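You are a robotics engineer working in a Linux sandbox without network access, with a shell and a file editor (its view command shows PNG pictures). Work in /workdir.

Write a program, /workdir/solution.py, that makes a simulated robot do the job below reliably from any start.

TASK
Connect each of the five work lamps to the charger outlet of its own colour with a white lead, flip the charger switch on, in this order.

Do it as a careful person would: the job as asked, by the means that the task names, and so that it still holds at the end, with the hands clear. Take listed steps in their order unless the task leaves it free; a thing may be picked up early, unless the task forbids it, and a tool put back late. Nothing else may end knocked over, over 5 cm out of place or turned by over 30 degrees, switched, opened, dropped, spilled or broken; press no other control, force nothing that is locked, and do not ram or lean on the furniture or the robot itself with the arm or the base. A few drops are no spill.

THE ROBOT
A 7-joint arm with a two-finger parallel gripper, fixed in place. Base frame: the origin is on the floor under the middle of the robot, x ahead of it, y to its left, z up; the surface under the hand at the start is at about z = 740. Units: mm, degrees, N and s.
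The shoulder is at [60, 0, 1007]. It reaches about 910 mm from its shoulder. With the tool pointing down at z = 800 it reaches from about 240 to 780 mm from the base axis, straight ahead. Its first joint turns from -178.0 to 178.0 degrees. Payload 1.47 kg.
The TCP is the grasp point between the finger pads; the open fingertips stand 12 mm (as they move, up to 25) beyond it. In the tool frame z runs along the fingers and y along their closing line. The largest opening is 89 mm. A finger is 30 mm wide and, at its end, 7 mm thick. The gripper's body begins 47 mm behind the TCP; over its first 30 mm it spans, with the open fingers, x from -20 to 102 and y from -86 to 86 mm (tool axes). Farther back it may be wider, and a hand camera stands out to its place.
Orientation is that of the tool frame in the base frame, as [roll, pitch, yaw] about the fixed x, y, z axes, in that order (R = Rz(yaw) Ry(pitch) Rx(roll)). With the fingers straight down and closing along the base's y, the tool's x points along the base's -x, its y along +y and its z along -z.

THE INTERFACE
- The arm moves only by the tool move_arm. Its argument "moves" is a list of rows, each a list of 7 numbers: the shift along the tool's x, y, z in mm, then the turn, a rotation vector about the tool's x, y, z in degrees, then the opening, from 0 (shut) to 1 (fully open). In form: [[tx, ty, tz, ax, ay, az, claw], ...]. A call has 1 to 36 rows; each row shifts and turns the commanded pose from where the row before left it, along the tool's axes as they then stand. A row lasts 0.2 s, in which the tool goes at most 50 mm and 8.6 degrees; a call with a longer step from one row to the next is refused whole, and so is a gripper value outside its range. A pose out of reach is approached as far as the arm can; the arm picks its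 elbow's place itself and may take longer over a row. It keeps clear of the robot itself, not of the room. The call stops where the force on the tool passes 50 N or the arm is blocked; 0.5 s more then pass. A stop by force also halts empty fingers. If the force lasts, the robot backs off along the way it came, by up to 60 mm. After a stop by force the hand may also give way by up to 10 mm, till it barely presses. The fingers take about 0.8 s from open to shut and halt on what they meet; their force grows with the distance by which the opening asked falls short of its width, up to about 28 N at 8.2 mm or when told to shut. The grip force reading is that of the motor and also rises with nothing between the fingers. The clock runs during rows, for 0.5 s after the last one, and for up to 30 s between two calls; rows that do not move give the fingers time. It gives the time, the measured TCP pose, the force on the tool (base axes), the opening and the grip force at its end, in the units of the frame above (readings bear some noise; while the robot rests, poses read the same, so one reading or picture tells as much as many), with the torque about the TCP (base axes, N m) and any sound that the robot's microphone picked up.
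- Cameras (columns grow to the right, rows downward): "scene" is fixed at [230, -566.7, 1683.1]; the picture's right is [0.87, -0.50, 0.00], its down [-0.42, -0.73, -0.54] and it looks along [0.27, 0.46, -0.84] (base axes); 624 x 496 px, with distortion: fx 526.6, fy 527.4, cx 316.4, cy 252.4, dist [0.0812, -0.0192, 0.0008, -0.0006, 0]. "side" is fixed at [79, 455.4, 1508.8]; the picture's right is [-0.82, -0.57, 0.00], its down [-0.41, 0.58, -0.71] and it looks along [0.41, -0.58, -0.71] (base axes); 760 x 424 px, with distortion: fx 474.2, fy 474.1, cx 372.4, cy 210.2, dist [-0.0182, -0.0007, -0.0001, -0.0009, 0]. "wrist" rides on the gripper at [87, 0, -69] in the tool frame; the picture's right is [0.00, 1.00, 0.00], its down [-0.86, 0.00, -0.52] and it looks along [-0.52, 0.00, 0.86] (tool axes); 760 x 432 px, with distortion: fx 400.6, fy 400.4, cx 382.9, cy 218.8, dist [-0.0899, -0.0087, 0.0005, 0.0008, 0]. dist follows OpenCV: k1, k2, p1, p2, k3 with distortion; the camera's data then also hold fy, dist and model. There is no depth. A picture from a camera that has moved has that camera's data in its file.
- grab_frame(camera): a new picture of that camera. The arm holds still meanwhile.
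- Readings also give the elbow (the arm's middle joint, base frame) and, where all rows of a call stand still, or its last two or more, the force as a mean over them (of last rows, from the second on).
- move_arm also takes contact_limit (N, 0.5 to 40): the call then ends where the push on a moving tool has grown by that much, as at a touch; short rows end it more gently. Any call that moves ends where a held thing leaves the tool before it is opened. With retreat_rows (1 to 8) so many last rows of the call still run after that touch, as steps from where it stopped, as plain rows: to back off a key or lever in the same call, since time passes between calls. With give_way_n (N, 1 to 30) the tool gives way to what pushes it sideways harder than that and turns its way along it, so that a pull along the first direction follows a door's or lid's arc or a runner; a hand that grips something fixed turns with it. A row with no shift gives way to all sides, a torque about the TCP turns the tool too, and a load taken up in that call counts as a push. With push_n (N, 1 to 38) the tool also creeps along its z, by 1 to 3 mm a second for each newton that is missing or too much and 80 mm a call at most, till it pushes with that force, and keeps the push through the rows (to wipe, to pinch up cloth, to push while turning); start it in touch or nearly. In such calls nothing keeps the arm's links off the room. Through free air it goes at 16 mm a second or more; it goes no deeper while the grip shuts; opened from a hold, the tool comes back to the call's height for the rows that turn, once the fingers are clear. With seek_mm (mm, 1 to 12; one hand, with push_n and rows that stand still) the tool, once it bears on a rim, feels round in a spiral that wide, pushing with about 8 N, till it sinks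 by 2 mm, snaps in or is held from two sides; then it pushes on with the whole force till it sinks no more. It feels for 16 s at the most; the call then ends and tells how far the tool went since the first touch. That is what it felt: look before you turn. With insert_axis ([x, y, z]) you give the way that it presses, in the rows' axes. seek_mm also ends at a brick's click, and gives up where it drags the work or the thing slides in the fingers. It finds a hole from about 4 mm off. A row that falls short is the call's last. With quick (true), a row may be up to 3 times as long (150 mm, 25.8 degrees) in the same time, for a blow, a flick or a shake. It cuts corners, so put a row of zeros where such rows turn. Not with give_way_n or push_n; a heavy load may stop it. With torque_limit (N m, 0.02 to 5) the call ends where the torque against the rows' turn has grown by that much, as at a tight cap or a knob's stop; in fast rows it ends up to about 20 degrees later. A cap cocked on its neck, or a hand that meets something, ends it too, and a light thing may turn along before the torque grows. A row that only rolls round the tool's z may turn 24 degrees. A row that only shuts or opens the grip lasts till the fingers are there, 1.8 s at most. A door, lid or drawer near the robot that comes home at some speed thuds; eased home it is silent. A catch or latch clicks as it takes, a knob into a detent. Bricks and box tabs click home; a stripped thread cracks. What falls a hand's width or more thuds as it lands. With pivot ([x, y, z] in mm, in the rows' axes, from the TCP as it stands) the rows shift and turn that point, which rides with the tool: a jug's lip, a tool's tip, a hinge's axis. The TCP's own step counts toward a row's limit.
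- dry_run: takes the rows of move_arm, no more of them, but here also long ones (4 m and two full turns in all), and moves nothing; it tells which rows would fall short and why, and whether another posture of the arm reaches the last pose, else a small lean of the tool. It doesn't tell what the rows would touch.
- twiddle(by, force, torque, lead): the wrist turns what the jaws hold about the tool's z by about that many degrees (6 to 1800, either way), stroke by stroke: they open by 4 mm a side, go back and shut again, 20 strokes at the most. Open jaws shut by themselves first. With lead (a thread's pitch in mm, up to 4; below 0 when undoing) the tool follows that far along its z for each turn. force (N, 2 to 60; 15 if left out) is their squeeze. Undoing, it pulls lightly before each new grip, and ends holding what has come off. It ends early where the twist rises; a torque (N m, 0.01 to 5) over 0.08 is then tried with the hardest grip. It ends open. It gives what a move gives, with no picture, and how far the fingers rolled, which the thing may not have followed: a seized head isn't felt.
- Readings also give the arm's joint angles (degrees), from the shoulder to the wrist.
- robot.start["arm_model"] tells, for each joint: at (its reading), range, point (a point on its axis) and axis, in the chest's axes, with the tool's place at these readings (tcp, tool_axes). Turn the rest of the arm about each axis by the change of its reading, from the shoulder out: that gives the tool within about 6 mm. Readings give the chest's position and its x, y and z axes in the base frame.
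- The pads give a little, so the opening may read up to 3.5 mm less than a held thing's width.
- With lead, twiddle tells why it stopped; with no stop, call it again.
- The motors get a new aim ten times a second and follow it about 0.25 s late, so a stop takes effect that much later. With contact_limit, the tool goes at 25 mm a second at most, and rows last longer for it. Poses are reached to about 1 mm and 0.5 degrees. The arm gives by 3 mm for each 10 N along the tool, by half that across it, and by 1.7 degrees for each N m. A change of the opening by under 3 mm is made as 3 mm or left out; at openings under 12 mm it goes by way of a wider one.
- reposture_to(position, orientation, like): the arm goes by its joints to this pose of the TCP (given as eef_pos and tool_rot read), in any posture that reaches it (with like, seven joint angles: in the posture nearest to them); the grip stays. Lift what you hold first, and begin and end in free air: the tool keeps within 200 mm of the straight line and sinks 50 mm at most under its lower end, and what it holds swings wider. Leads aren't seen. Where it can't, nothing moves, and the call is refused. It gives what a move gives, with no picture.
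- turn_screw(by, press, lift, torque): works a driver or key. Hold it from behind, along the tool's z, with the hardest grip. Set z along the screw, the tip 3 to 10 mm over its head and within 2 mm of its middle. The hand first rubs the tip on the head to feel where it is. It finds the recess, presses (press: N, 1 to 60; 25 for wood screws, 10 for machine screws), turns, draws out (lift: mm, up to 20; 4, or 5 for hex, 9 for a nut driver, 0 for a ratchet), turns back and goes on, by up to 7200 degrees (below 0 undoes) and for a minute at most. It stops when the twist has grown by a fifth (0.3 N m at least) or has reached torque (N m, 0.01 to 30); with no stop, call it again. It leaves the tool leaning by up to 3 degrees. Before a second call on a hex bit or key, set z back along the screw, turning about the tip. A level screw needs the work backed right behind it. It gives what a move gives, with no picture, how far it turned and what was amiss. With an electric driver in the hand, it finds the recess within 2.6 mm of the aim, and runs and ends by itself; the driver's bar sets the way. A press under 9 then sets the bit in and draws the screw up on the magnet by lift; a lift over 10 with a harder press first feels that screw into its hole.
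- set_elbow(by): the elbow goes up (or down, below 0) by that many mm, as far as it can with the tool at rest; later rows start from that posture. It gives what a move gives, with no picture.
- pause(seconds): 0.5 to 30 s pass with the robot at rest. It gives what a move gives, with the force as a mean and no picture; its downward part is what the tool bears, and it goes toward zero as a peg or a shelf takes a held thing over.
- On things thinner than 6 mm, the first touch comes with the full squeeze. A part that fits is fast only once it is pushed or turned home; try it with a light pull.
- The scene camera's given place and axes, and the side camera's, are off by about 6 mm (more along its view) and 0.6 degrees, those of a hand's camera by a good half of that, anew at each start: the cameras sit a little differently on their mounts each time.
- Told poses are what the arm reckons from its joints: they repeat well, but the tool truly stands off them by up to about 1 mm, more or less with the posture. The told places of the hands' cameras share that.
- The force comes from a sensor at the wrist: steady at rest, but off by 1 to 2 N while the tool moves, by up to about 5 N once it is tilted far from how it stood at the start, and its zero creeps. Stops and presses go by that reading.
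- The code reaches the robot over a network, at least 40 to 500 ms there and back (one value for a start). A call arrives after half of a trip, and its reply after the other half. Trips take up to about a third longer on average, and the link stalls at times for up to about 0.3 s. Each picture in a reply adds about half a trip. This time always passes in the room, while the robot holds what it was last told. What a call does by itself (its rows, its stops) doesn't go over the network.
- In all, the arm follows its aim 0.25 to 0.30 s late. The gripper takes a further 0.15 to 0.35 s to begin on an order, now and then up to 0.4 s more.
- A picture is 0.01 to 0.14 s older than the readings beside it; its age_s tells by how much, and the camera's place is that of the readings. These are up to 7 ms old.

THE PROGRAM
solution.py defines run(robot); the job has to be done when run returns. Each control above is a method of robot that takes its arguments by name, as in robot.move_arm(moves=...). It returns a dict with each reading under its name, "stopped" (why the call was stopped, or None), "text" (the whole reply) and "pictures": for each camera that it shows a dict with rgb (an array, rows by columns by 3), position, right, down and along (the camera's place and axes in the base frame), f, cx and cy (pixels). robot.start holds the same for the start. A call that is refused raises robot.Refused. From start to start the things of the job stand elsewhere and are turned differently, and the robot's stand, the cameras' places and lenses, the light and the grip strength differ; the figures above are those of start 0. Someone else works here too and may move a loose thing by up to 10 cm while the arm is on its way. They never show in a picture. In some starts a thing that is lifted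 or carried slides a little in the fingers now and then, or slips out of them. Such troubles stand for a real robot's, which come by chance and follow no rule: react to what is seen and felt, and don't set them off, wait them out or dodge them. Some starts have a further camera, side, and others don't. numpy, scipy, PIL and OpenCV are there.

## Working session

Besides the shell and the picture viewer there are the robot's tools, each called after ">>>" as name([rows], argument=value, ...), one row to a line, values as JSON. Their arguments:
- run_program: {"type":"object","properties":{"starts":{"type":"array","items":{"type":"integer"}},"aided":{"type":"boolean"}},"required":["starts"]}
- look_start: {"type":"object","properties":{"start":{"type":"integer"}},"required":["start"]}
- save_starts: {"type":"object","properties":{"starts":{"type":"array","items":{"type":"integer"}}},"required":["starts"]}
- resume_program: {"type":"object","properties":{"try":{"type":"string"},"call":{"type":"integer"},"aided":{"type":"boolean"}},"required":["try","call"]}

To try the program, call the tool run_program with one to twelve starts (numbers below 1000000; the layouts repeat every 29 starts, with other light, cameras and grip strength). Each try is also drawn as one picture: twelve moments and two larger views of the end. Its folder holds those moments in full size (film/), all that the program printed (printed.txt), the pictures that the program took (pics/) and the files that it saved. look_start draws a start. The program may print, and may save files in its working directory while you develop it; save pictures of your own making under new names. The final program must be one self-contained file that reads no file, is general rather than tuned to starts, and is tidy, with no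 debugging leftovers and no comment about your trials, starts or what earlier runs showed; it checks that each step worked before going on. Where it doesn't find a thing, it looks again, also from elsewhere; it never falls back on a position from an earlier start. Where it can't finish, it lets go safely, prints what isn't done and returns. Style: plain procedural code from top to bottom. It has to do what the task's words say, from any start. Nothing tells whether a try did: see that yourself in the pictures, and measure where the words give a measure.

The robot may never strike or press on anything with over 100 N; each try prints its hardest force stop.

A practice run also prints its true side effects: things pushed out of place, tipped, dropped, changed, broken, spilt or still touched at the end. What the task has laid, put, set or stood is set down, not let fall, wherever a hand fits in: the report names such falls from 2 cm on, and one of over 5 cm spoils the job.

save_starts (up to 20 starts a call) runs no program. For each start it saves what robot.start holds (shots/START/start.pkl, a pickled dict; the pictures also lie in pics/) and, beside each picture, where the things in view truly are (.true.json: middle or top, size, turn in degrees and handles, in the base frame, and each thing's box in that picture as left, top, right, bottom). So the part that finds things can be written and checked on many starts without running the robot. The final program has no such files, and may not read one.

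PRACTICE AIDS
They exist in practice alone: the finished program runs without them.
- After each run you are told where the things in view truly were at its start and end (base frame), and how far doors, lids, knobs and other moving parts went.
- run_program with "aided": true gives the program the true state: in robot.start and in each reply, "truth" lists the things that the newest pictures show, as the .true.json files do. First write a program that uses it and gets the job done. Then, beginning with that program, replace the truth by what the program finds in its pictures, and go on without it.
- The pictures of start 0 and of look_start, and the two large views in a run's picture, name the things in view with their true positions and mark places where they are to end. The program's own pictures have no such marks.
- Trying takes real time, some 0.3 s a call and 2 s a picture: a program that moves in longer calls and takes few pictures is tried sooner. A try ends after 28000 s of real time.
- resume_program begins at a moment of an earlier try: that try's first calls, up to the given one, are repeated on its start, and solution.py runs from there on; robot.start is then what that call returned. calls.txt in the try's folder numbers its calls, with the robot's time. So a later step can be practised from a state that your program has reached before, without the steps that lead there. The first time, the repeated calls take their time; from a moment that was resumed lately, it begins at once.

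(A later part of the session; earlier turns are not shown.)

>>> run_program(starts=[1,3,11,15,6,21,13,26])

```text
start 1: the program ran to its end; ended at 755 s after 427 calls; force stops 0; side effects: none; picture: runs/014_start1/film.png
truly, at the start (base frame, mm): charging lead middle [443.0, 188.0, 742.0]; charging plug middle [423.0, 61.0, 746.0], turned -104.0 degrees; charging plug middle [467.0, 62.0, 746.0], turned -76.0 degrees; charging lead middle [607.0, 197.0, 742.0]; charging plug middle [538.0, 96.0, 746.0], turned -71.0 degrees; charging plug middle [573.0, 69.0, 746.0], turned 63.0 degrees; charging lead middle [460.0, -87.0, 742.0]; charging plug middle [507.0, 33.0, 746.0], turned -112.0 degrees; charging plug middle [545.0, 10.0, 746.0], turned -131.0 degrees; charging lead middle [519.0, -310.0, 742.0]; charging plug middle [579.0, -196.0, 746.0], turned -111.0 degrees; charging plug middle [614.0, -223.0, 746.0], turned -151.0 degrees; charging lead middle [624.0, -418.0, 742.0]; charging plug middle [572.0, -309.0, 746.0], turned 120.0 degrees; charging plug middle [610.0, -287.0, 746.0], turned 109.0 degrees; charger switch middle [739.0, -176.0, 818.0], slid to 0.0 (shut 0.0, open 14.0)
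truly, at the end (base frame, mm): charging lead middle [544.0, 58.0, 755.0]; charging plug middle [662.0, -27.0, 776.0], turned -168.0 degrees; charging plug middle [662.0, 150.0, 776.0], turned 4.0 degrees; charging lead middle [565.0, 86.0, 759.0]; charging plug middle [662.0, -71.0, 776.0], turned -175.0 degrees; charging plug middle [662.0, 229.0, 776.0], turned -130.0 degrees; charging lead middle [550.0, -46.0, 756.0]; charging plug middle [662.0, 70.0, 776.0], turned -10.0 degrees; charging plug middle [662.0, -159.0, 776.0], turned -59.0 degrees; charging lead middle [544.0, -296.0, 756.0]; charging plug middle [662.0, -203.0, 776.0], turned 18.0 degrees; charging plug middle [662.0, -380.0, 776.0], turned -18.0 degrees; charging lead middle [576.0, -195.0, 760.0]; charging plug middle [662.0, -115.0, 776.0], turned -45.0 degrees; charging plug middle [660.0, -299.0, 776.0], turned -22.0 degrees; charger switch middle [739.0, -190.0, 818.0], slid to 14.0 (shut 0.0, open 14.0)
truly, parts that move: charger switch slides from 0 (shut) to 14 (open) mm: 0 at the start, 0 to 14 on the way, 14 at the end
Done: all five lamps are connected and the charger is on.
40:pL 66:draw_o 66:pO! 95:pO 121:draw_o 121:oL! 150:oL 175:draw_o 175:oO! 204:oO 233:rO 262:rL 291:yO 317:draw_o 317:yL! 346:yL 375:bO 404:bL 427:switch real 4379s

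start 3: the program ran to its end; ended at 666 s after 350 calls; force stops 0; side effects: none; picture: runs/014_start3/film.png
truly, at the start (base frame, mm): charging lead middle [469.0, 167.0, 742.0]; charging plug middle [422.0, 47.0, 746.0], turned -117.0 degrees; charging plug middle [465.0, 38.0, 746.0], turned -89.0 degrees; charging lead middle [643.0, 178.0, 742.0]; charging plug middle [604.0, 63.0, 746.0], turned -41.0 degrees; charging plug middle [644.0, 46.0, 746.0], turned 79.0 degrees; charging lead middle [443.0, -199.0, 742.0]; charging plug middle [478.0, -75.0, 746.0], turned -107.0 degrees; charging plug middle [518.0, -94.0, 746.0], turned -125.0 degrees; charging lead middle [554.0, -310.0, 742.0]; charging plug middle [563.0, -196.0, 746.0], turned -168.0 degrees; charging plug middle [607.0, -189.0, 746.0], turned 92.0 degrees; charging lead middle [670.0, -428.0, 742.0]; charging plug middle [579.0, -337.0, 746.0], turned 132.0 degrees; charging plug middle [615.0, -312.0, 746.0], turned -75.0 degrees; charger switch middle [739.0, -126.0, 818.0], slid to 0.0 (shut 0.0, open 14.0)
truly, at the end (base frame, mm): charging lead middle [544.0, 114.0, 756.0]; charging plug middle [662.0, 23.0, 776.0], turned 179.0 degrees; charging plug middle [662.0, 200.0, 776.0], turned 132.0 degrees; charging lead middle [571.0, 135.0, 757.0]; charging plug middle [662.0, -21.0, 776.0], turned -177.0 degrees; charging plug middle [662.0, 281.0, 776.0], turned 3.0 degrees; charging lead middle [550.0, 5.0, 756.0]; charging plug middle [662.0, 120.0, 775.0], turned -1.0 degrees; charging plug middle [662.0, -109.0, 776.0], turned 52.0 degrees; charging lead middle [547.0, -145.0, 756.0]; charging plug middle [662.0, -65.0, 776.0], turned 128.0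 degrees; charging plug middle [663.0, -250.0, 776.0], turned -7.0 degrees; charging lead middle [542.0, -241.0, 756.0]; charging plug middle [662.0, -153.0, 776.0], turned -4.0 degrees; charging plug middle [660.0, -329.0, 776.0], turned 9.0 degrees; charger switch middle [739.0, -140.0, 818.0], slid to 14.0 (shut 0.0, open 14.0)
truly, parts that move: charger switch slides from 0 (shut) to 14 (open) mm: 0 at the start, 0 to 14 on the way, 14 at the end
Done: all five lamps are connected and the charger is on.
40:yO 66:draw_o 66:yL! 95:yL 124:bL 153:bO 182:rO 211:rL 240:pL 269:pO 298:oO 327:oL 350:switch real 3609s

start 11: the program ran to its end; ended at 1718 s after 952 calls; force stops 0; side effects: none; picture: runs/014_start11/film.png
truly, at the start (base frame, mm): charging lead middle [419.0, 299.0, 742.0]; charging plug middle [476.0, 183.0, 746.0], turned -69.0 degrees; charging plug middle [511.0, 209.0, 746.0], turned -41.0 degrees; charging lead middle [624.0, 331.0, 742.0]; charging plug middle [627.0, 216.0, 746.0], turned 16.0 degrees; charging plug middle [670.0, 207.0, 746.0], turned 173.0 degrees; charging lead middle [584.0, -106.0, 742.0]; charging plug middle [519.0, -4.0, 746.0], turned -130.0 degrees; charging plug middle [554.0, 23.0, 746.0], turned 109.0 degrees; charging lead middle [438.0, -377.0, 742.0]; charging plug middle [410.0, -251.0, 746.0], turned -79.0 degrees; charging plug middle [454.0, -249.0, 746.0], turned -98.0 degrees; charging lead middle [602.0, -395.0, 742.0]; charging plug middle [593.0, -266.0, 746.0], turned -87.0 degrees; charging plug middle [637.0, -271.0, 746.0], turned -106.0 degrees; charger switch middle [739.0, -126.0, 818.0], slid to 0.0 (shut 0.0, open 14.0)
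truly, at the end (base frame, mm): charging lead middle [630.0, -143.0, 751.0]; charging plug middle [662.0, 23.0, 776.0], turned 140.0 degrees; charging plug middle [585.0, -249.0, 746.0], turned -142.0 degrees; charging lead middle [563.0, 123.0, 756.0]; charging plug middle [662.0, -21.0, 776.0], turned -145.0 degrees; charging plug middle [659.0, 281.0, 776.0], turned -178.0 degrees; charging lead middle [568.0, 18.0, 753.0]; charging plug middle [662.0, 120.0, 776.0], turned -31.0 degrees; charging plug middle [661.0, -109.0, 777.0], turned 170.0 degrees; charging lead middle [544.0, -226.0, 758.0]; charging plug middle [661.0, -153.0, 775.0], turned -41.0 degrees; charging plug middle [663.0, -330.0, 776.0], turned 77.0 degrees; charging lead middle [589.0, -193.0, 759.0]; charging plug middle [662.0, -65.0, 776.0], turned -15.0 degrees; charging plug middle [654.0, -252.0, 776.0], turned 148.0 degrees; charger switch middle [739.0, -126.0, 818.0], slid to 0.0 (shut 0.0, open 14.0)
truly, parts that move: charger switch slides from 0 (shut) to 14 (open) mm: 0 at the start, 0 to 0 on the way, 0 at the end
Not done: these lamps aren't connected, so the charger stays off: blue
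35:draw_o 61:return 96:rO 125:rL 149:draw_o 149:yL! 178:yO 207:yL 236:pO 265:pL 294:oL 323:oO 346:bL! 375:bO 399:draw_o 399:bL! 423:draw_o 423:bL! 447:draw_o 447:bL! 471:draw_o 471:bL! 495:draw_o 495:bL! 520:draw_o 520:bL! 545:draw_o 545:bL! 571:draw_o 571:bL! 595:draw_o 595:bL! 619:draw_o 619:bL! 643:draw_o 643:bL! 669:draw_o 669:bL! 695:draw_o 695:bL! 721:draw_o 721:bL! 750:draw_o 799:draw_o 831:draw_o 831:bL! 855:draw_o 855:bL! 879:draw_o 879:bL! 896:draw_o 896:bL! 910:draw_o 910:bL! 924:draw_o 924:bL! 938:draw_o 938:bL! 952:draw_o 952:bL! real 9115s

start 15: the program ran to its end; ended at 675 s after 358 calls; force stops 0; side effects: none; picture: runs/014_start15/film.png
truly, at the start (base frame, mm): charging lead middle [515.0, 119.0, 742.0]; charging plug middle [447.0, 9.0, 746.0], turned -127.0 degrees; charging plug middle [488.0, -7.0, 746.0], turned -99.0 degrees; charging lead middle [661.0, 245.0, 742.0]; charging plug middle [613.0, 133.0, 746.0], turned -44.0 degrees; charging plug middle [653.0, 114.0, 746.0], turned 74.0 degrees; charging lead middle [576.0, -244.0, 742.0]; charging plug middle [581.0, -115.0, 746.0], turned -93.0 degrees; charging plug middle [624.0, -124.0, 746.0], turned -112.0 degrees; charging lead middle [491.0, -386.0, 742.0]; charging plug middle [469.0, -259.0, 746.0], turned -81.0 degrees; charging plug middle [513.0, -259.0, 746.0], turned -100.0 degrees; charging lead middle [603.0, -365.0, 742.0]; charging plug middle [618.0, -237.0, 746.0], turned -98.0 degrees; charging plug middle [660.0, -250.0, 746.0], turned -117.0 degrees; charger switch middle [789.0, -176.0, 818.0], slid to 0.0 (shut 0.0, open 14.0)
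truly, at the end (base frame, mm): charging lead middle [594.0, 64.0, 756.0]; charging plug middle [712.0, -27.0, 776.0], turned 149.0 degrees; charging plug middle [713.0, 150.0, 776.0], turned 132.0 degrees; charging lead middle [616.0, 76.0, 757.0]; charging plug middle [712.0, -71.0, 776.0], turned -64.0 degrees; charging plug middle [713.0, 230.0, 776.0], turned 99.0 degrees; charging lead middle [600.0, -45.0, 757.0]; charging plug middle [713.0, 71.0, 776.0], turned 114.0 degrees; charging plug middle [712.0, -159.0, 776.0], turned 34.0 degrees; charging lead middle [593.0, -291.0, 757.0]; charging plug middle [712.0, -203.0, 776.0], turned 27.0 degrees; charging plug middle [712.0, -381.0, 776.0], turned -87.0 degrees; charging lead middle [594.0, -209.0, 756.0]; charging plug middle [712.0, -115.0, 776.0], turned 33.0 degrees; charging plug middle [712.0, -301.0, 776.0], turned -23.0 degrees; charger switch middle [789.0, -190.0, 818.0], slid to 14.0 (shut 0.0, open 14.0)
truly, parts that move: charger switch slides from 0 (shut) to 14 (open) mm: 0 at the start, 0 to 14 on the way, 14 at the end
Done: all five lamps are connected and the charger is on.
40:yL 69:yO 99:bL 129:bO 158:rO 187:rL 216:pL 248:pO 272:draw_o 272:oL! 301:oO 332:oL 358:switch real 3948s

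start 6: the program ran to its end; ended at 886 s after 430 calls; force stops 0; side effects: none; picture: runs/014_start6/film.png
truly, at the start (base frame, mm): charging lead middle [445.0, 106.0, 742.0]; charging plug middle [425.0, -21.0, 746.0], turned -104.0 degrees; charging plug middle [469.0, -21.0, 746.0], turned -76.0 degrees; charging lead middle [615.0, 131.0, 742.0]; charging plug middle [604.0, 9.0, 746.0], turned -55.0 degrees; charging plug middle [647.0, 3.0, 746.0], turned 92.0 degrees; charging lead middle [541.0, -225.0, 744.0]; charging plug middle [490.0, -114.0, 746.0], turned -152.0 degrees; charging plug middle [529.0, -94.0, 746.0], turned -148.0 degrees; charging lead middle [444.0, -452.0, 742.0]; charging plug middle [402.0, -330.0, 746.0], turned -66.0 degrees; charging plug middle [446.0, -323.0, 746.0], turned -98.0 degrees; charging lead middle [537.0, -335.0, 742.0]; charging plug middle [600.0, -223.0, 746.0], turned 48.0 degrees; charging plug middle [634.0, -250.0, 746.0], turned -146.0 degrees; charger switch middle [739.0, -226.0, 818.0], slid to 0.0 (shut 0.0, open 14.0)
truly, at the end (base frame, mm): charging lead middle [542.0, 12.0, 757.0]; charging plug middle [662.0, -77.0, 776.0], turned -73.0 degrees; charging plug middle [660.0, 100.0, 776.0], turned -173.0 degrees; charging lead middle [570.0, 30.0, 757.0]; charging plug middle [662.0, -121.0, 776.0], turned -142.0 degrees; charging plug middle [662.0, 180.0, 776.0], turned 23.0 degrees; charging lead middle [561.0, -114.0, 758.0]; charging plug middle [662.0, 20.0, 776.0], turned -173.0 degrees; charging plug middle [662.0, -209.0, 776.0], turned 45.0 degrees; charging lead middle [542.0, -343.0, 757.0]; charging plug middle [662.0, -253.0, 776.0], turned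 161.0 degrees; charging plug middle [660.0, -429.0, 776.0], turned -88.0 degrees; charging lead middle [581.0, -203.0, 762.0]; charging plug middle [662.0, -165.0, 776.0], turned 0.0 degrees; charging plug middle [663.0, -349.0, 776.0], turned 79.0 degrees; charger switch middle [739.0, -240.0, 818.0], slid to 14.0 (shut 0.0, open 14.0)
truly, parts that move: charger switch slides from 0 (shut) to 14 (open) mm: 0 at the start, 0 to 14 on the way, 14 at the end
Done: all five lamps are connected and the charger is on.
37:return 72:pO 96:draw_o 96:pL! 125:pL 154:yO 175:draw_o 175:yL! 201:draw_o 201:yL! 230:yL 259:rO 288:rL 318:oL 348:oO 378:bL 407:bO 430:switch real 4957s

start 21: the program ran to its end; ended at 2055 s after 990 calls; force stops 1, the hardest at 61 N; side effects: none; picture: runs/014_start21/film.png
truly, at the start (base frame, mm): charging lead middle [407.0, 259.0, 742.0]; charging plug middle [445.0, 136.0, 746.0], turned -78.0 degrees; charging plug middle [484.0, 156.0, 746.0], turned -50.0 degrees; charging lead middle [661.0, 198.0, 742.0]; charging plug middle [636.0, 72.0, 746.0], turned -106.0 degrees; charging plug middle [680.0, 71.0, 746.0], turned -79.0 degrees; charging lead middle [598.0, -12.0, 742.0]; charging plug middle [550.0, 107.0, 746.0], turned -69.0 degrees; charging plug middle [593.0, 116.0, 746.0], turned -88.0 degrees; charging lead middle [528.0, -246.0, 742.0]; charging plug middle [441.0, -151.0, 746.0], turned -49.0 degrees; charging plug middle [478.0, -127.0, 746.0], turned -67.0 degrees; charging lead middle [605.0, -373.0, 742.0]; charging plug middle [632.0, -247.0, 746.0], turned -103.0 degrees; charging plug middle [673.0, -263.0, 746.0], turned -122.0 degrees; charger switch middle [789.0, -76.0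, 818.0], slid to 0.0 (shut 0.0, open 14.0)
truly, at the end (base frame, mm): charging lead middle [639.0, 157.0, 758.0]; charging plug middle [710.0, 73.0, 776.0], turned 87.0 degrees; charging plug middle [713.0, 250.0, 776.0], turned -90.0 degrees; charging lead middle [647.0, 196.0, 754.0]; charging plug middle [712.0, 29.0, 776.0], turned -149.0 degrees; charging plug middle [712.0, 331.0, 776.0], turned -89.0 degrees; charging lead middle [604.0, 40.0, 755.0]; charging plug middle [708.0, 169.0, 775.0], turned -58.0 degrees; charging plug middle [711.0, -59.0, 776.0], turned 66.0 degrees; charging lead middle [593.0, -109.0, 758.0]; charging plug middle [712.0, -15.0, 776.0], turned 158.0 degrees; charging plug middle [711.0, -199.0, 776.0], turned 30.0 degrees; charging lead middle [595.0, -202.0, 756.0]; charging plug middle [712.0, -103.0, 776.0], turned -15.0 degrees; charging plug middle [712.0, -280.0, 776.0], turned 57.0 degrees; charger switch middle [789.0, -90.0, 818.0], slid to 14.0 (shut 0.0, open 14.0)
truly, parts that move: charger switch slides from 0 (shut) to 14 (open) mm: 0 at the start, 0 to 14 on the way, 14 at the end
Done: all five lamps are connected and the charger is on.
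40:rO 74:rL! 118:return 153:rL 200:yO 224:draw_o 224:yL! 250:draw_o 250:rL! 294:return 324:draw_o 324:rL! 354:draw_o 354:rL! 380:draw_o 380:rL! 406:draw_o 406:rL! 432:draw_o 432:rL! 456:draw_o 456:rL! 485:rL 509:draw_o 509:yL! 551:draw_o 551:yL! 575:draw_o 575:yL! 600:draw_o 600:yL! 625:draw_o 625:yL! 655:yL 687:bO 715:draw_o 715:bL! 741:draw_o 741:bL! 767:draw_o 767:bL! 793:draw_o 793:bL! 820:draw_o 820:bL! 849:bL 878:oO 907:oL 938:pL 967:pO 990:switch real 10780s

start 13: the program ran to its end; ended at 2698 s after 917 calls; force stops 0; side effects: none; picture: runs/014_start13/film.png
truly, at the start (base frame, mm): charging lead middle [438.0, 55.0, 743.0]; charging plug middle [360.0, -45.0, 746.0], turned -34.0 degrees; charging plug middle [398.0, -69.0, 746.0], turned -12.0 degrees; charging lead middle [483.0, 129.0, 743.0]; charging plug middle [471.0, 2.0, 747.0], turned -86.0 degrees; charging plug middle [515.0, 5.0, 746.0], turned -72.0 degrees; charging lead middle [608.0, -162.0, 742.0]; charging plug middle [592.0, -42.0, 746.0], turned -110.0 degrees; charging plug middle [635.0, -33.0, 746.0], turned 85.0 degrees; charging lead middle [489.0, -328.0, 742.0]; charging plug middle [403.0, -232.0, 746.0], turned -49.0 degrees; charging plug middle [440.0, -209.0, 746.0], turned -68.0 degrees; charging lead middle [623.0, -495.0, 742.0]; charging plug middle [573.0, -376.0, 746.0], turned -69.0 degrees; charging plug middle [616.0, -366.0, 746.0], turned -87.0 degrees; charger switch middle [739.0, -226.0, 818.0], slid to 0.0 (shut 0.0, open 14.0)
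truly, at the end (base frame, mm): charging lead middle [438.0, 55.0, 743.0]; charging plug middle [360.0, -45.0, 746.0], turned -34.0 degrees; charging plug middle [398.0, -69.0, 746.0], turned -12.0 degrees; charging lead middle [483.0, 129.0, 743.0]; charging plug middle [471.0, 2.0, 747.0], turned -86.0 degrees; charging plug middle [515.0, 5.0, 746.0], turned -72.0 degrees; charging lead middle [608.0, -162.0, 742.0]; charging plug middle [592.0, -42.0, 746.0], turned -110.0 degrees; charging plug middle [635.0, -33.0, 746.0], turned 85.0 degrees; charging lead middle [505.0, -271.0, 748.0]; charging plug middle [508.0, -93.0, 746.0], turned -82.0 degrees; charging plug middle [659.0, -349.0, 776.0], turned 74.0 degrees; charging lead middle [546.0, -353.0, 754.0]; charging plug middle [662.0, -253.0, 776.0], turned 2.0 degrees; charging plug middle [662.0, -430.0, 776.0], turned -85.0 degrees; charger switch middle [739.0, -226.0, 818.0], slid to 0.0 (shut 0.0, open 14.0)
truly, parts that move: charger switch slides from 0 (shut) to 14 (open) mm: 0 at the start, 0 to 0 on the way, 0 at the end
Not done: these lamps aren't connected, so the charger stays off: red, yellow, blue, purple
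41:oL 73:oO 102:pL 136:pO! 170:pO! 204:pO! 238:pO! 272:pO! 306:pO! 340:pO! 374:pO! 408:pO! 442:pO! 476:pO! 510:pO! 544:pO! 576:draw_o 576:pO! 611:draw_o 611:pO! 645:pO! 679:pO! 713:pO! 747:pO! 781:pO! 815:pO! 849:pO! 883:pO! 917:pO! real 14717s

start 26: the program ran to its end; ended at 798 s after 444 calls; force stops 0; side effects: none; picture: runs/014_start26/film.png
truly, at the start (base frame, mm): charging lead middle [472.0, 195.0, 742.0]; charging plug middle [419.0, 77.0, 746.0], turned -119.0 degrees; charging plug middle [462.0, 66.0, 746.0], turned -91.0 degrees; charging lead middle [616.0, 140.0, 742.0]; charging plug middle [577.0, 17.0, 746.0], turned -113.0 degrees; charging plug middle [621.0, 11.0, 746.0], turned -85.0 degrees; charging lead middle [500.0, -213.0, 742.0]; charging plug middle [453.0, -93.0, 746.0], turned -47.0 degrees; charging plug middle [497.0, -85.0, 746.0], turned -105.0 degrees; charging lead middle [428.0, -419.0, 742.0]; charging plug middle [402.0, -293.0, 746.0], turned -80.0 degrees; charging plug middle [446.0, -292.0, 746.0], turned -98.0 degrees; charging lead middle [575.0, -403.0, 742.0]; charging plug middle [507.0, -294.0, 747.0], turned -157.0 degrees; charging plug middle [549.0, -277.0, 746.0], turned -69.0 degrees; charger switch middle [739.0, -176.0, 818.0], slid to 0.0 (shut 0.0, open 14.0)
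truly, at the end (base frame, mm): charging lead middle [544.0, 64.0, 756.0]; charging plug middle [662.0, -27.0, 776.0], turned -165.0 degrees; charging plug middle [662.0, 150.0, 776.0], turned 86.0 degrees; charging lead middle [566.0, 79.0, 756.0]; charging plug middle [662.0, -71.0, 776.0], turned 172.0 degrees; charging plug middle [662.0, 230.0, 776.0], turned 41.0 degrees; charging lead middle [549.0, -53.0, 756.0]; charging plug middle [662.0, 70.0, 776.0], turned -79.0 degrees; charging plug middle [662.0, -159.0, 776.0], turned 2.0 degrees; charging lead middle [542.0, -291.0, 757.0]; charging plug middle [662.0, -203.0, 776.0], turned -41.0 degrees; charging plug middle [660.0, -379.0, 776.0], turned 152.0 degrees; charging lead middle [545.0, -218.0, 755.0]; charging plug middle [662.0, -115.0, 776.0], turned 48.0 degrees; charging plug middle [662.0, -301.0, 776.0], turned 77.0 degrees; charger switch middle [739.0, -190.0, 818.0], slid to 14.0 (shut 0.0, open 14.0)
truly, parts that move: charger switch slides from 0 (shut) to 14 (open) mm: 0 at the start, 0 to 14 on the way, 14 at the end
Done: all five lamps are connected and the charger is on.
46:return 81:yO 110:yL 139:bL 168:bO 197:rO 227:rL 274:pL 300:draw_o 300:pO! 329:pO 353:draw_o 353:oL! 382:oO 411:oL 444:switch real 4575s
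```

```bash
cd /workdir; ls; ls dev; wc -l dev/p*.py solution.py
```

```text
dev
pics
runs
shots
solution.py
start0
view
base.py
build.sh
cam.py
dbg.py
e1.py
e2.py
e3.py
e4.py
e5.py
e6.py
e7.py
kin.py
lg.sh
lib.py
m1.py
m2.py
o1.py
o10.py
o11.py
o12.py
o2.py
o3.py
o4.py
o5.py
o6.py
o7.py
o8.py
o9.py
old
p1_head.py
p2_camera.py
p3_rack.py
p4_leads.py
p5_motion.py
p6_job.py
rp.py
sheet.py
t.py
t1.py
t2.py
truecal.pkl
x1.py
x2.py
    50 dev/p1_head.py
   163 dev/p2_camera.py
   184 dev/p3_rack.py
   207 dev/p4_leads.py
   145 dev/p5_motion.py
   451 dev/p6_job.py
  1269 solution.py
  2469 total
```

```bash
cd /workdir; cat dev/p1_head.py dev/p2_camera.py dev/p3_rack.py
```

```text
"""Connect each work lamp to the charger outlet of its colour, then switch the charger on.

Everything is found with the wrist camera. Lengths are in mm, angles in degrees, forces in N.
"""
import functools
import itertools
from types import SimpleNamespace

import cv2
import numpy as np
from scipy import ndimage
from scipy.optimize import least_squares, linear_sum_assignment
from scipy.spatial import ConvexHull
from scipy.spatial.transform import Rotation

TABLE = 740.0
SHOULDER = np.array([60.0, 0.0])
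SAFE_HEIGHT = TABLE + 215.0
CARRY_HEIGHT = TABLE + 73.0

# The hand, in the tool frame.
FULL_OPENING = 89.0
FINGERTIP = 25.0
CAMERA_AT = np.array([86.7, 0.0, -69.8])
CAMERA_AXES = np.array([[0.0, 1.0, 0.0], [-0.856, 0.0, -0.517], [-0.517, 0.0, 0.856]])
CAMERA_TILT = 31.1

# A lead. Places on a plug count from its middle towards its tip.
CABLE_LENGTH = 427.0
CABLE_STEP = 5.0
CABLE_OPENING = 15.0
PLUG_OPENING = 22.0
PLUG_HEIGHT = 6.0
PLUG_TIP = 23.0
PLUG_SEATED = 13.0
GRIP_BACK = 6.0

# The rack. Places count from the middle of the charger's front: into it, and to the left.
SOCKET_HEIGHT = 36.0
CHARGER_HEIGHT = 68.0
OUTLETS = (-88.0, -44.0, 0.0, 44.0, 88.0)
SLOTS = (-265.0, -185.0, 185.0, 265.0, 345.0)
SWITCH = (64.0, -62.0)
PILOT_LIGHT = (66.0, -107.0)

# A lamp, from the middle of its front: base, upright and handle as (x, y, z) ranges.
LAMP_PARTS = (((0, 90), (-32, 32), (0, 53)), ((62, 86), (-32, 32), (53, 131)), ((70, 78), (-26, 26), (131, 153)))
HUES = {"red": 5.0, "orange": 27.0, "yellow": 49.0, "blue": 215.0, "purple": 268.0}


# ---------------------------------------------------------------- geometry

def unit(angle):
    return np.array([np.cos(np.radians(angle)), np.sin(np.radians(angle))])


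def bearing(vector):
    return float(np.degrees(np.arctan2(vector[1], vector[0])))


def wrap(angle):
    return (angle + 180.0) % 360.0 - 180.0


def beside(thing, ahead, left=0.0, height=0.0):
    """Base-frame points at the given offsets from a thing that has a place (at) and a heading."""
    ahead, left, height = np.broadcast_arrays(ahead, left, height)
    flat = thing.at + ahead[..., None] * unit(thing.heading) + left[..., None] * unit(thing.heading + 90)
    return np.concatenate([flat, TABLE + height[..., None]], axis=-1)


def offsets(thing, points):
    """How far points lie ahead of a thing and to its left."""
    flat = np.asarray(points)[..., :2] - thing.at
    return flat @ unit(thing.heading), flat @ unit(thing.heading + 90)


def placed(at, heading, **more):
    return SimpleNamespace(at=np.array(at[:2], float), heading=float(heading), **more)


def corners(ranges):
    return np.array(list(itertools.product(*ranges)), float)


def grid(first, second, step=1.0):
    """All points of a rectangle, as an array of pairs."""
    spans = [np.arange(low, high + step / 2, step) for low, high in (first, second)]
    return np.stack(np.meshgrid(*spans, indexing="ij"), axis=-1)


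def distance_to(points, line):
    """How far points lie from a line through the given corners."""
    dense = np.vstack([np.linspace(start, end, 30) for start, end in zip(line, line[1:])])
    return np.linalg.norm(np.asarray(points)[:, None] - dense[:, :2], axis=2).min(axis=1)


# ---------------------------------------------------------------- the wrist camera

def read_picture(bot, picture):
    """A view: the corrected camera pose and, for each pixel, what kind of surface it shows."""
    u, _, v = np.linalg.svd([picture["right"], picture["down"], picture["along"]])
    axes = u @ v
    position = picture["position"] - bot.camera_offset + bot.camera_error[:3] @ axes
    axes = Rotation.from_rotvec(bot.camera_error[3:], degrees=True).as_matrix() @ axes

    rgb = cv2.GaussianBlur(picture["rgb"].astype(np.float32), (0, 0), 0.6) + 0.5
    red, green, blue = cv2.split(rgb)
    hue, saturation, value = cv2.split(cv2.cvtColor(cv2.GaussianBlur(rgb, (0, 0), 0.8), cv2.COLOR_RGB2HSV))
    mat = (red < 0.74 * green) & (blue < 1.12 * green) & (blue > 0.7 * green) & (green > 40)
    tint, level = (np.median((red / green)[mat]), np.median(green[mat])) if mat.any() else (0.6, 120.0)

    def spread(image):
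        small = cv2.resize(image.astype(np.float32), None, fx=0.125, fy=0.125, interpolation=cv2.INTER_AREA)
        return cv2.resize(cv2.GaussianBlur(small, (0, 0), 4), image.shape[::-1])

    light = (spread(green * mat) + 1e-3 * level) / (spread(mat) + 1e-3)
    coloured = (saturation > 0.27) & (value > 0.35 * light) & ((hue < 75) | (hue > 196))
    dark = value < 0.5 * light
    solid = cv2.morphologyEx(np.uint8(coloured | dark), cv2.MORPH_OPEN, np.ones((7, 7)))
    return SimpleNamespace(
        picture=picture, position=position, axes=axes, hue=hue, saturation=saturation, brightness=value / light,
        mat=mat, coloured=coloured, open=cv2.dilate(solid, np.ones((9, 9))) == 0,
        white=np.clip((red - tint * green) / ((1 - tint) * 1.7 * light), 0, 1),
        lens=np.array([[picture["f"], 0, picture["cx"]], [0, picture["fy"], picture["cy"]], [0, 0, 1]]),
        dist=np.array(picture["dist"], float))


def look(bot):
    return read_picture(bot, bot.robot.grab_frame(camera="wrist")["pictures"]["wrist"])


def project(view, points):
    """Column and row at which base-frame points show."""
    local = (points - view.position) @ view.axes.T
    depth = np.maximum(local[..., 2], 1.0)
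    x, y = np.clip(local[..., 0] / depth, -1.4, 1.4), np.clip(local[..., 1] / depth, -1.0, 1.0)
    k1, k2, p1, p2 = view.dist[:4]
    r2 = x * x + y * y
    scale = 1 + r2 * (k1 + k2 * r2)
    x, y = x * scale + 2 * p1 * x * y + p2 * (r2 + 2 * x * x), y * scale + p1 * (r2 + 2 * y * y) + 2 * p2 * x * y
    return x * view.lens[0, 0] + view.lens[0, 2], y * view.lens[1, 1] + view.lens[1, 2]


def sample(view, image, points):
    """The values of one of the view's images at base-frame points; zero outside the picture."""
    return ndimage.map_coordinates(image.astype(np.float32), project(view, points)[::-1], order=1)


def slopes(view, mask):
    """The viewing directions of the masked pixels, as x/z and y/z in the camera's frame."""
    pixels = np.argwhere(mask)[:, None, ::-1].astype(np.float32)
    return cv2.undistortPoints(pixels, view.lens, view.dist)[:, 0].astype(float)


def depth_inside(parts, directions):
    """How far viewing directions lie inside the outline of convex parts given in the camera's frame."""
    depths = []
    for part in parts:
        edges = ConvexHull(part[:, :2] / np.maximum(part[:, 2:], 10.0)).equations
        depths.append(-(directions @ edges[:, :2].T + edges[:, 2]).max(axis=1))
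    return np.max(depths, axis=0)


def fit_outline(shape, guess, seen, prior):
    """Fit the numbers of a shape to silhouettes, coarsely first.

    shape(numbers, view) gives convex parts in the camera's frame; seen lists (view, inside, known) masks.
    """
    numbers = np.array(guess, float)
    for blur, stride in ((8.0, 4), (3.0, 2), (1.0, 1)):
        bands = []
        for view, inside, known in seen:
            mask = np.zeros_like(known)
            mask[::stride, ::stride] = known[::stride, ::stride]
            if mask.any():
                directions = slopes(view, mask)
                near = np.abs(depth_inside(shape(numbers, view), directions)) * view.lens[0, 0] < 6 * blur
                bands.append((view, directions[near], inside[mask][near]))

        def misfit(trial):
            errors = [0.5 + 0.5 * np.tanh(depth_inside(shape(trial, view), directions) * view.lens[0, 0] / blur) - inside
                      for view, directions, inside in bands]
            return np.concatenate(errors + [(trial - guess) * prior])

        numbers = least_squares(misfit, numbers, max_nfev=15, xtol=1e-4).x
    return numbers


def finger_parts(opening):
    """The two open fingers and their pads, in the tool frame."""
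    inner = opening / 2
    finger = corners(((-15.0, 15.0), (inner + 2.0, inner + 7.0), (-30.0, 12.2)))
    pad = corners(((-14.0, 14.0), (inner, inner + 2.0), (-30.0, 11.5)))
    return [part * (1, side, 1) for part in (finger, pad) for side in (1, -1)]


def calibrate_camera(bot, views, opening):
    """Find how the camera truly sits on its mount, from where the open fingers show against the mat."""
    parts = finger_parts(opening)

    def shape(error, view):
        axes = Rotation.from_rotvec(error[3:], degrees=True).as_matrix() @ CAMERA_AXES
        return [(part - CAMERA_AT - error[:3] @ CAMERA_AXES) @ axes.T for part in parts]

    green = np.median([view.brightness for view in views], axis=0)
    dark = np.clip((0.85 - green) / 0.4, 0, 1)
    known = np.zeros(dark.shape, bool)
    known[255:385] = True
    known[335:, :190] = known[335:, -190:] = False
    bot.camera_error = fit_outline(shape, np.zeros(6), [(views[0], dark, known)], np.array([0.05] * 3 + [10.0, 10.0, 1.0]))


# ---------------------------------------------------------------- finding the charger and the lamps

def mean_over_views(views, images, points):
    """The mean of per-view images over a set of points (last axis but one), as far as the views hold them."""
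    total = sum(sample(view, image, points).sum(axis=-1) for view, image in zip(views, images))
    count = sum(sample(view, np.ones(image.shape), points).sum(axis=-1) for view, image in zip(views, images))
    return total / np.maximum(count, 0.8 * points.shape[-2])


def label_parts(charger):
    """The five colour labels on the charger's top."""
    return [beside(charger, *corners(((5, 22), (left - 19, left + 19))).T, CHARGER_HEIGHT) for left in OUTLETS]


def find_charger(views):
    """The charger's place, by its row of labels, with the colour of each outlet; None if the views don't show it."""
    labels = np.array([(ahead, left + side) for left in OUTLETS for ahead in (10, 19) for side in (-14, 0, 14)])
    casing = np.array([(ahead, left) for ahead in (2, 28, 40) for left in np.arange(-110, 111, 22)]
                      + [(14, left) for left in np.arange(-110, 111, 44)])
    tinted = [cv2.GaussianBlur(np.float32(view.coloured), (0, 0), 1.5) for view in views]
    blank = [cv2.GaussianBlur(np.float32((view.saturation < 0.2) & (view.brightness > 1)), (0, 0), 1.5) for view in views]
    middle = np.mean([view.position[:2] for view in views], axis=0)
    places = middle + grid((-200, 200), (-450, 450), 4.0).reshape(-1, 2)
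    places = np.c_[places, np.zeros(len(places))]
    for images, ahead in ((tinted, 14), (blank, 34)):
        places = places[mean_over_views(views, images, places[:, None] + (ahead, 0, TABLE + CHARGER_HEIGHT)) > 0.3]
    if not len(places):
        return None
    best, charger = 0.6, None
    for heading in np.arange(-12.0, 12.1, 4.0):
        rack = placed((0, 0), heading)
        score = np.ones(len(places))
        for images, spots in ((tinted, labels), (blank, casing)):
            score *= mean_over_views(views, images, places[:, None] + beside(rack, *spots.T, CHARGER_HEIGHT))
        if score.max() ** 0.5 > best:
            best, charger = score.max() ** 0.5, placed(places[score.argmax()], heading)
    if charger is None:
        return None

    def shape(numbers, view):
        return [(part - view.position) @ view.axes.T for part in label_parts(placed(numbers, numbers[2]))]

    seen = [(view, np.float32(view.coloured), on_level(view, charger, (0, 34), (-116, 116), CHARGER_HEIGHT)) for view in views]
    numbers = fit_outline(shape, np.r_[charger.at, charger.heading], seen, np.full(3, 0.01))
    charger = placed(numbers, numbers[2])

    tones = []
    for left in OUTLETS:
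        masks = [on_level(view, charger, (9, 20), (left - 15, left + 15), CHARGER_HEIGHT) & view.coloured for view in views]
        hues = np.concatenate([view.hue[mask] for view, mask in zip(views, masks)])
        saturations = np.concatenate([view.saturation[mask] for view, mask in zip(views, masks)])
        if not len(hues):
            return None
        strong = saturations >= np.percentile(saturations, 70)
        tones.append((np.median((hues[strong] + 60) % 360) - 60, np.median(saturations[strong])))
    _, order = linear_sum_assignment([[wrap(hue - tone[0]) ** 2 for tone in tones] for hue in HUES.values()])
    charger.outlets = {colour: OUTLETS[index] for colour, index in zip(HUES, order)}
    charger.tones = {colour: tones[index] for colour, index in zip(HUES, order)}
    charger.score = best
    return charger


def on_level(view, thing, ahead, left, height):
    """The pixels that show a level rectangle beside a thing."""
    outline = beside(thing, *grid(ahead, left, 2.0).reshape(-1, 2).T, height)
    mask = np.zeros(view.hue.shape, np.uint8)
    cv2.fillConvexPoly(mask, cv2.convexHull(np.int32(np.round(np.stack(project(view, outline), axis=1)))), 1)
    return mask > 0


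def colour_match(view, charger, colour):
    """How fully each pixel has the colour of one of the charger's labels."""
    apart = {name: np.abs(wrap(view.hue - tone[0])) for name, tone in charger.tones.items()}
    nearest = apart[colour] <= np.minimum(np.min(list(apart.values()), axis=0), 22)
    return (nearest & view.coloured) * np.clip((view.saturation / charger.tones[colour][1] - 0.55) / 0.3, 0, 1)


def find_lamp(views, charger, colour):
    """The place of the lamp of a colour, or None if the views don't show it standing."""
    matches = [colour_match(view, charger, colour) for view in views]
    body = np.vstack([corners(((4, 30, 56), (-28, 0, 28), (6, 50))), corners(((82,), (-28, 0, 28), (6, 60, 126)))])
    around = np.vstack([corners(((-30, 125), (-25, 0, 25), (0,))), corners(((10, 45, 80), (-65, 65), (40,)))])
    places = beside(charger, *grid((-300, 260), (-480, 560), 6.0).reshape(-1, 2).T) - (0, 0, TABLE)
    places = places[mean_over_views(views, matches, places[:, None] + (25, 0, TABLE + 50)) > 0.1]
    best, guess = 0.38, None
    for turn in (0.0, -20.0, 20.0, -40.0, 40.0) if len(places) else ():
        lamp = placed((0, 0), charger.heading + turn)
        score = mean_over_views(views, matches, places[:, None] + beside(lamp, *body.T)) - 0.002 * abs(turn)
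        score -= 0.6 * mean_over_views(views, matches, places[:, None] + beside(lamp, *around.T))
        if score.max() > best:
            best, guess = score.max(), np.r_[places[score.argmax(), :2], lamp.heading]
    if guess is None:
        return None

    def shape(numbers, view):
        lamp = placed(numbers, numbers[2])
        return [(beside(lamp, *corners(part).T) - view.position) @ view.axes.T for part in LAMP_PARTS[:2]]

    seen = [(view, np.float32(match > 0), (match > 0) | view.mat) for view, match in zip(views, matches)]
    numbers = fit_outline(shape, guess, seen, np.full(3, 0.01))
    return placed(numbers, numbers[2], score=best)


def lamp_in_place(views, charger, colour, lamp):
    """Whether the views show the lamp's front where it was last known to be, and the table free before it."""
    front = beside(lamp, *corners(((2,), (-26, -18, 18, 26), (12, 24, 46))).T)
    before = beside(lamp, *corners(((-11,), (-26, -18, 18, 26), (0,))).T)
    matches = [colour_match(view, charger, colour) > 0 for view in views]
    return mean_over_views(views, matches, front) > 0.6 and mean_over_views(views, matches, before) < 0.4


def slot_of(charger, lamp):
    """The rack's slot in which a lamp stands, or None."""
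    ahead, left = offsets(charger, lamp.at)
    slot = min(SLOTS, key=lambda middle: abs(middle - left))
    return slot if -35 < ahead < 12 and abs(left - slot) < 7 and abs(lamp.heading - charger.heading) < 6 else None


def socket_place(bot, socket):
    """Where a socket, named by (colour, "lamp" or "outlet"), opens."""
    colour, kind = socket
    at = bot.lamps[colour].at if kind == "lamp" else beside(bot.charger, 0, bot.charger.outlets[colour])
    return placed(at, bot.charger.heading)


def chroma(view, charger, colour):
    """How strongly each pixel is tinted with the hue of one of the charger's labels."""
    return view.saturation * view.brightness * np.maximum(np.cos(np.radians(2 * wrap(view.hue - charger.tones[colour][0]).clip(-45, 45))), 0)


def find_hole(view, tint, socket):
    """The round colourless hole that shows in a tinted face near a socket's expected place, or None."""
    level = placed((0, 0), socket.heading)
    angles = np.radians(np.arange(0, 360, 15))

    def ring(centres, radius):
        spots = beside(level, 0, radius * np.cos(angles), radius * np.sin(angles)) - (0, 0, TABLE)
        return sample(view, tint, centres[:, None] + spots)

    centres = beside(socket, *grid((-24, 16), (-7, 7), 0.25).reshape(-1, 2).T, SOCKET_HEIGHT)
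    outside = ring(centres, 4.6)
    face = np.percentile(outside, 75, axis=1) + 0.03
    scores = (np.minimum(outside, face[:, None]).mean(axis=1) - ring(centres, 3.0).mean(axis=1) - 0.5 * ring(centres, 1.2).mean(axis=1)) / face
    if scores.max() < 0.5:
        return None
    good = scores > scores.max() - 0.04
    return placed(centres[good].mean(axis=0), socket.heading, score=scores.max())


def measure_held_plug(view, tint, pose, tip):
    """Where the held plug's tip is in the tool frame, and by how much it points down.

    Seen slantwise from behind, a plug that dips looks shorter from the end of its sleeve to its front edge.
    """
    across, towards_camera = np.array([[-0.7, 0, -0.71], [0.71, 0, -0.7]])
    middle = tip + (PLUG_TIP, 0, 0)
    strip = grid((-32, 22), (-5, 5), 0.25)
    points = pose[:3] + (middle + strip[..., :1] * across + strip[..., 1:] * (0, 1, 0)) @ tool_axes(pose).T
    marks, rise_of = strip[:, 0, 0], np.repeat([1 / 8, -1 / 8], 8)
    widths = np.clip(np.clip((sample(view, view.white, points) - 0.3) / 0.4, 0, 1).sum(axis=1) / 4, 4.2, 7.6)
    tinted = sample(view, tint, points[:, [4, -5]]).max(axis=1)
    widening = np.convolve(widths, rise_of, "same") * (marks > -29) * (marks < -6)
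    colouring = np.convolve(tinted, rise_of, "same") * (marks > 0)
    if colouring.max() <= 0.3 * tinted.max():
        return tip, 0.0
    front = marks[colouring.argmax()]
    length = front - marks[widening.argmax()] if widening.max() > 1.5 else 31.4
    pitch = 54.5 - np.degrees(np.arcsin(min(length / 38.6, 1.0)))
    pitch = pitch if abs(pitch) > 4 else 0.0
    shift = front + 2.65 - unit(45 - pitch) @ (PLUG_HEIGHT, PLUG_SEATED)
    middle = middle + (shift - np.clip(shift, -0.7, 0.7)) * across + 0.22 * abs(pitch) * towards_camera
    return middle + PLUG_TIP * plug_axis(pitch), pitch


def plug_axis(pitch):
    return np.array([-np.cos(np.radians(pitch)), 0.0, np.sin(np.radians(pitch))])


def plug_seen_in(views, socket):
    """Whether the views show a plug's body standing out from a socket."""
    body = beside(socket, *corners(((-8, -13, -18, -23), (-3, 0, 3), (SOCKET_HEIGHT + 2,))).T)
    return mean_over_views(views, [view.white * ~view.coloured for view in views], body) > 0.55
```

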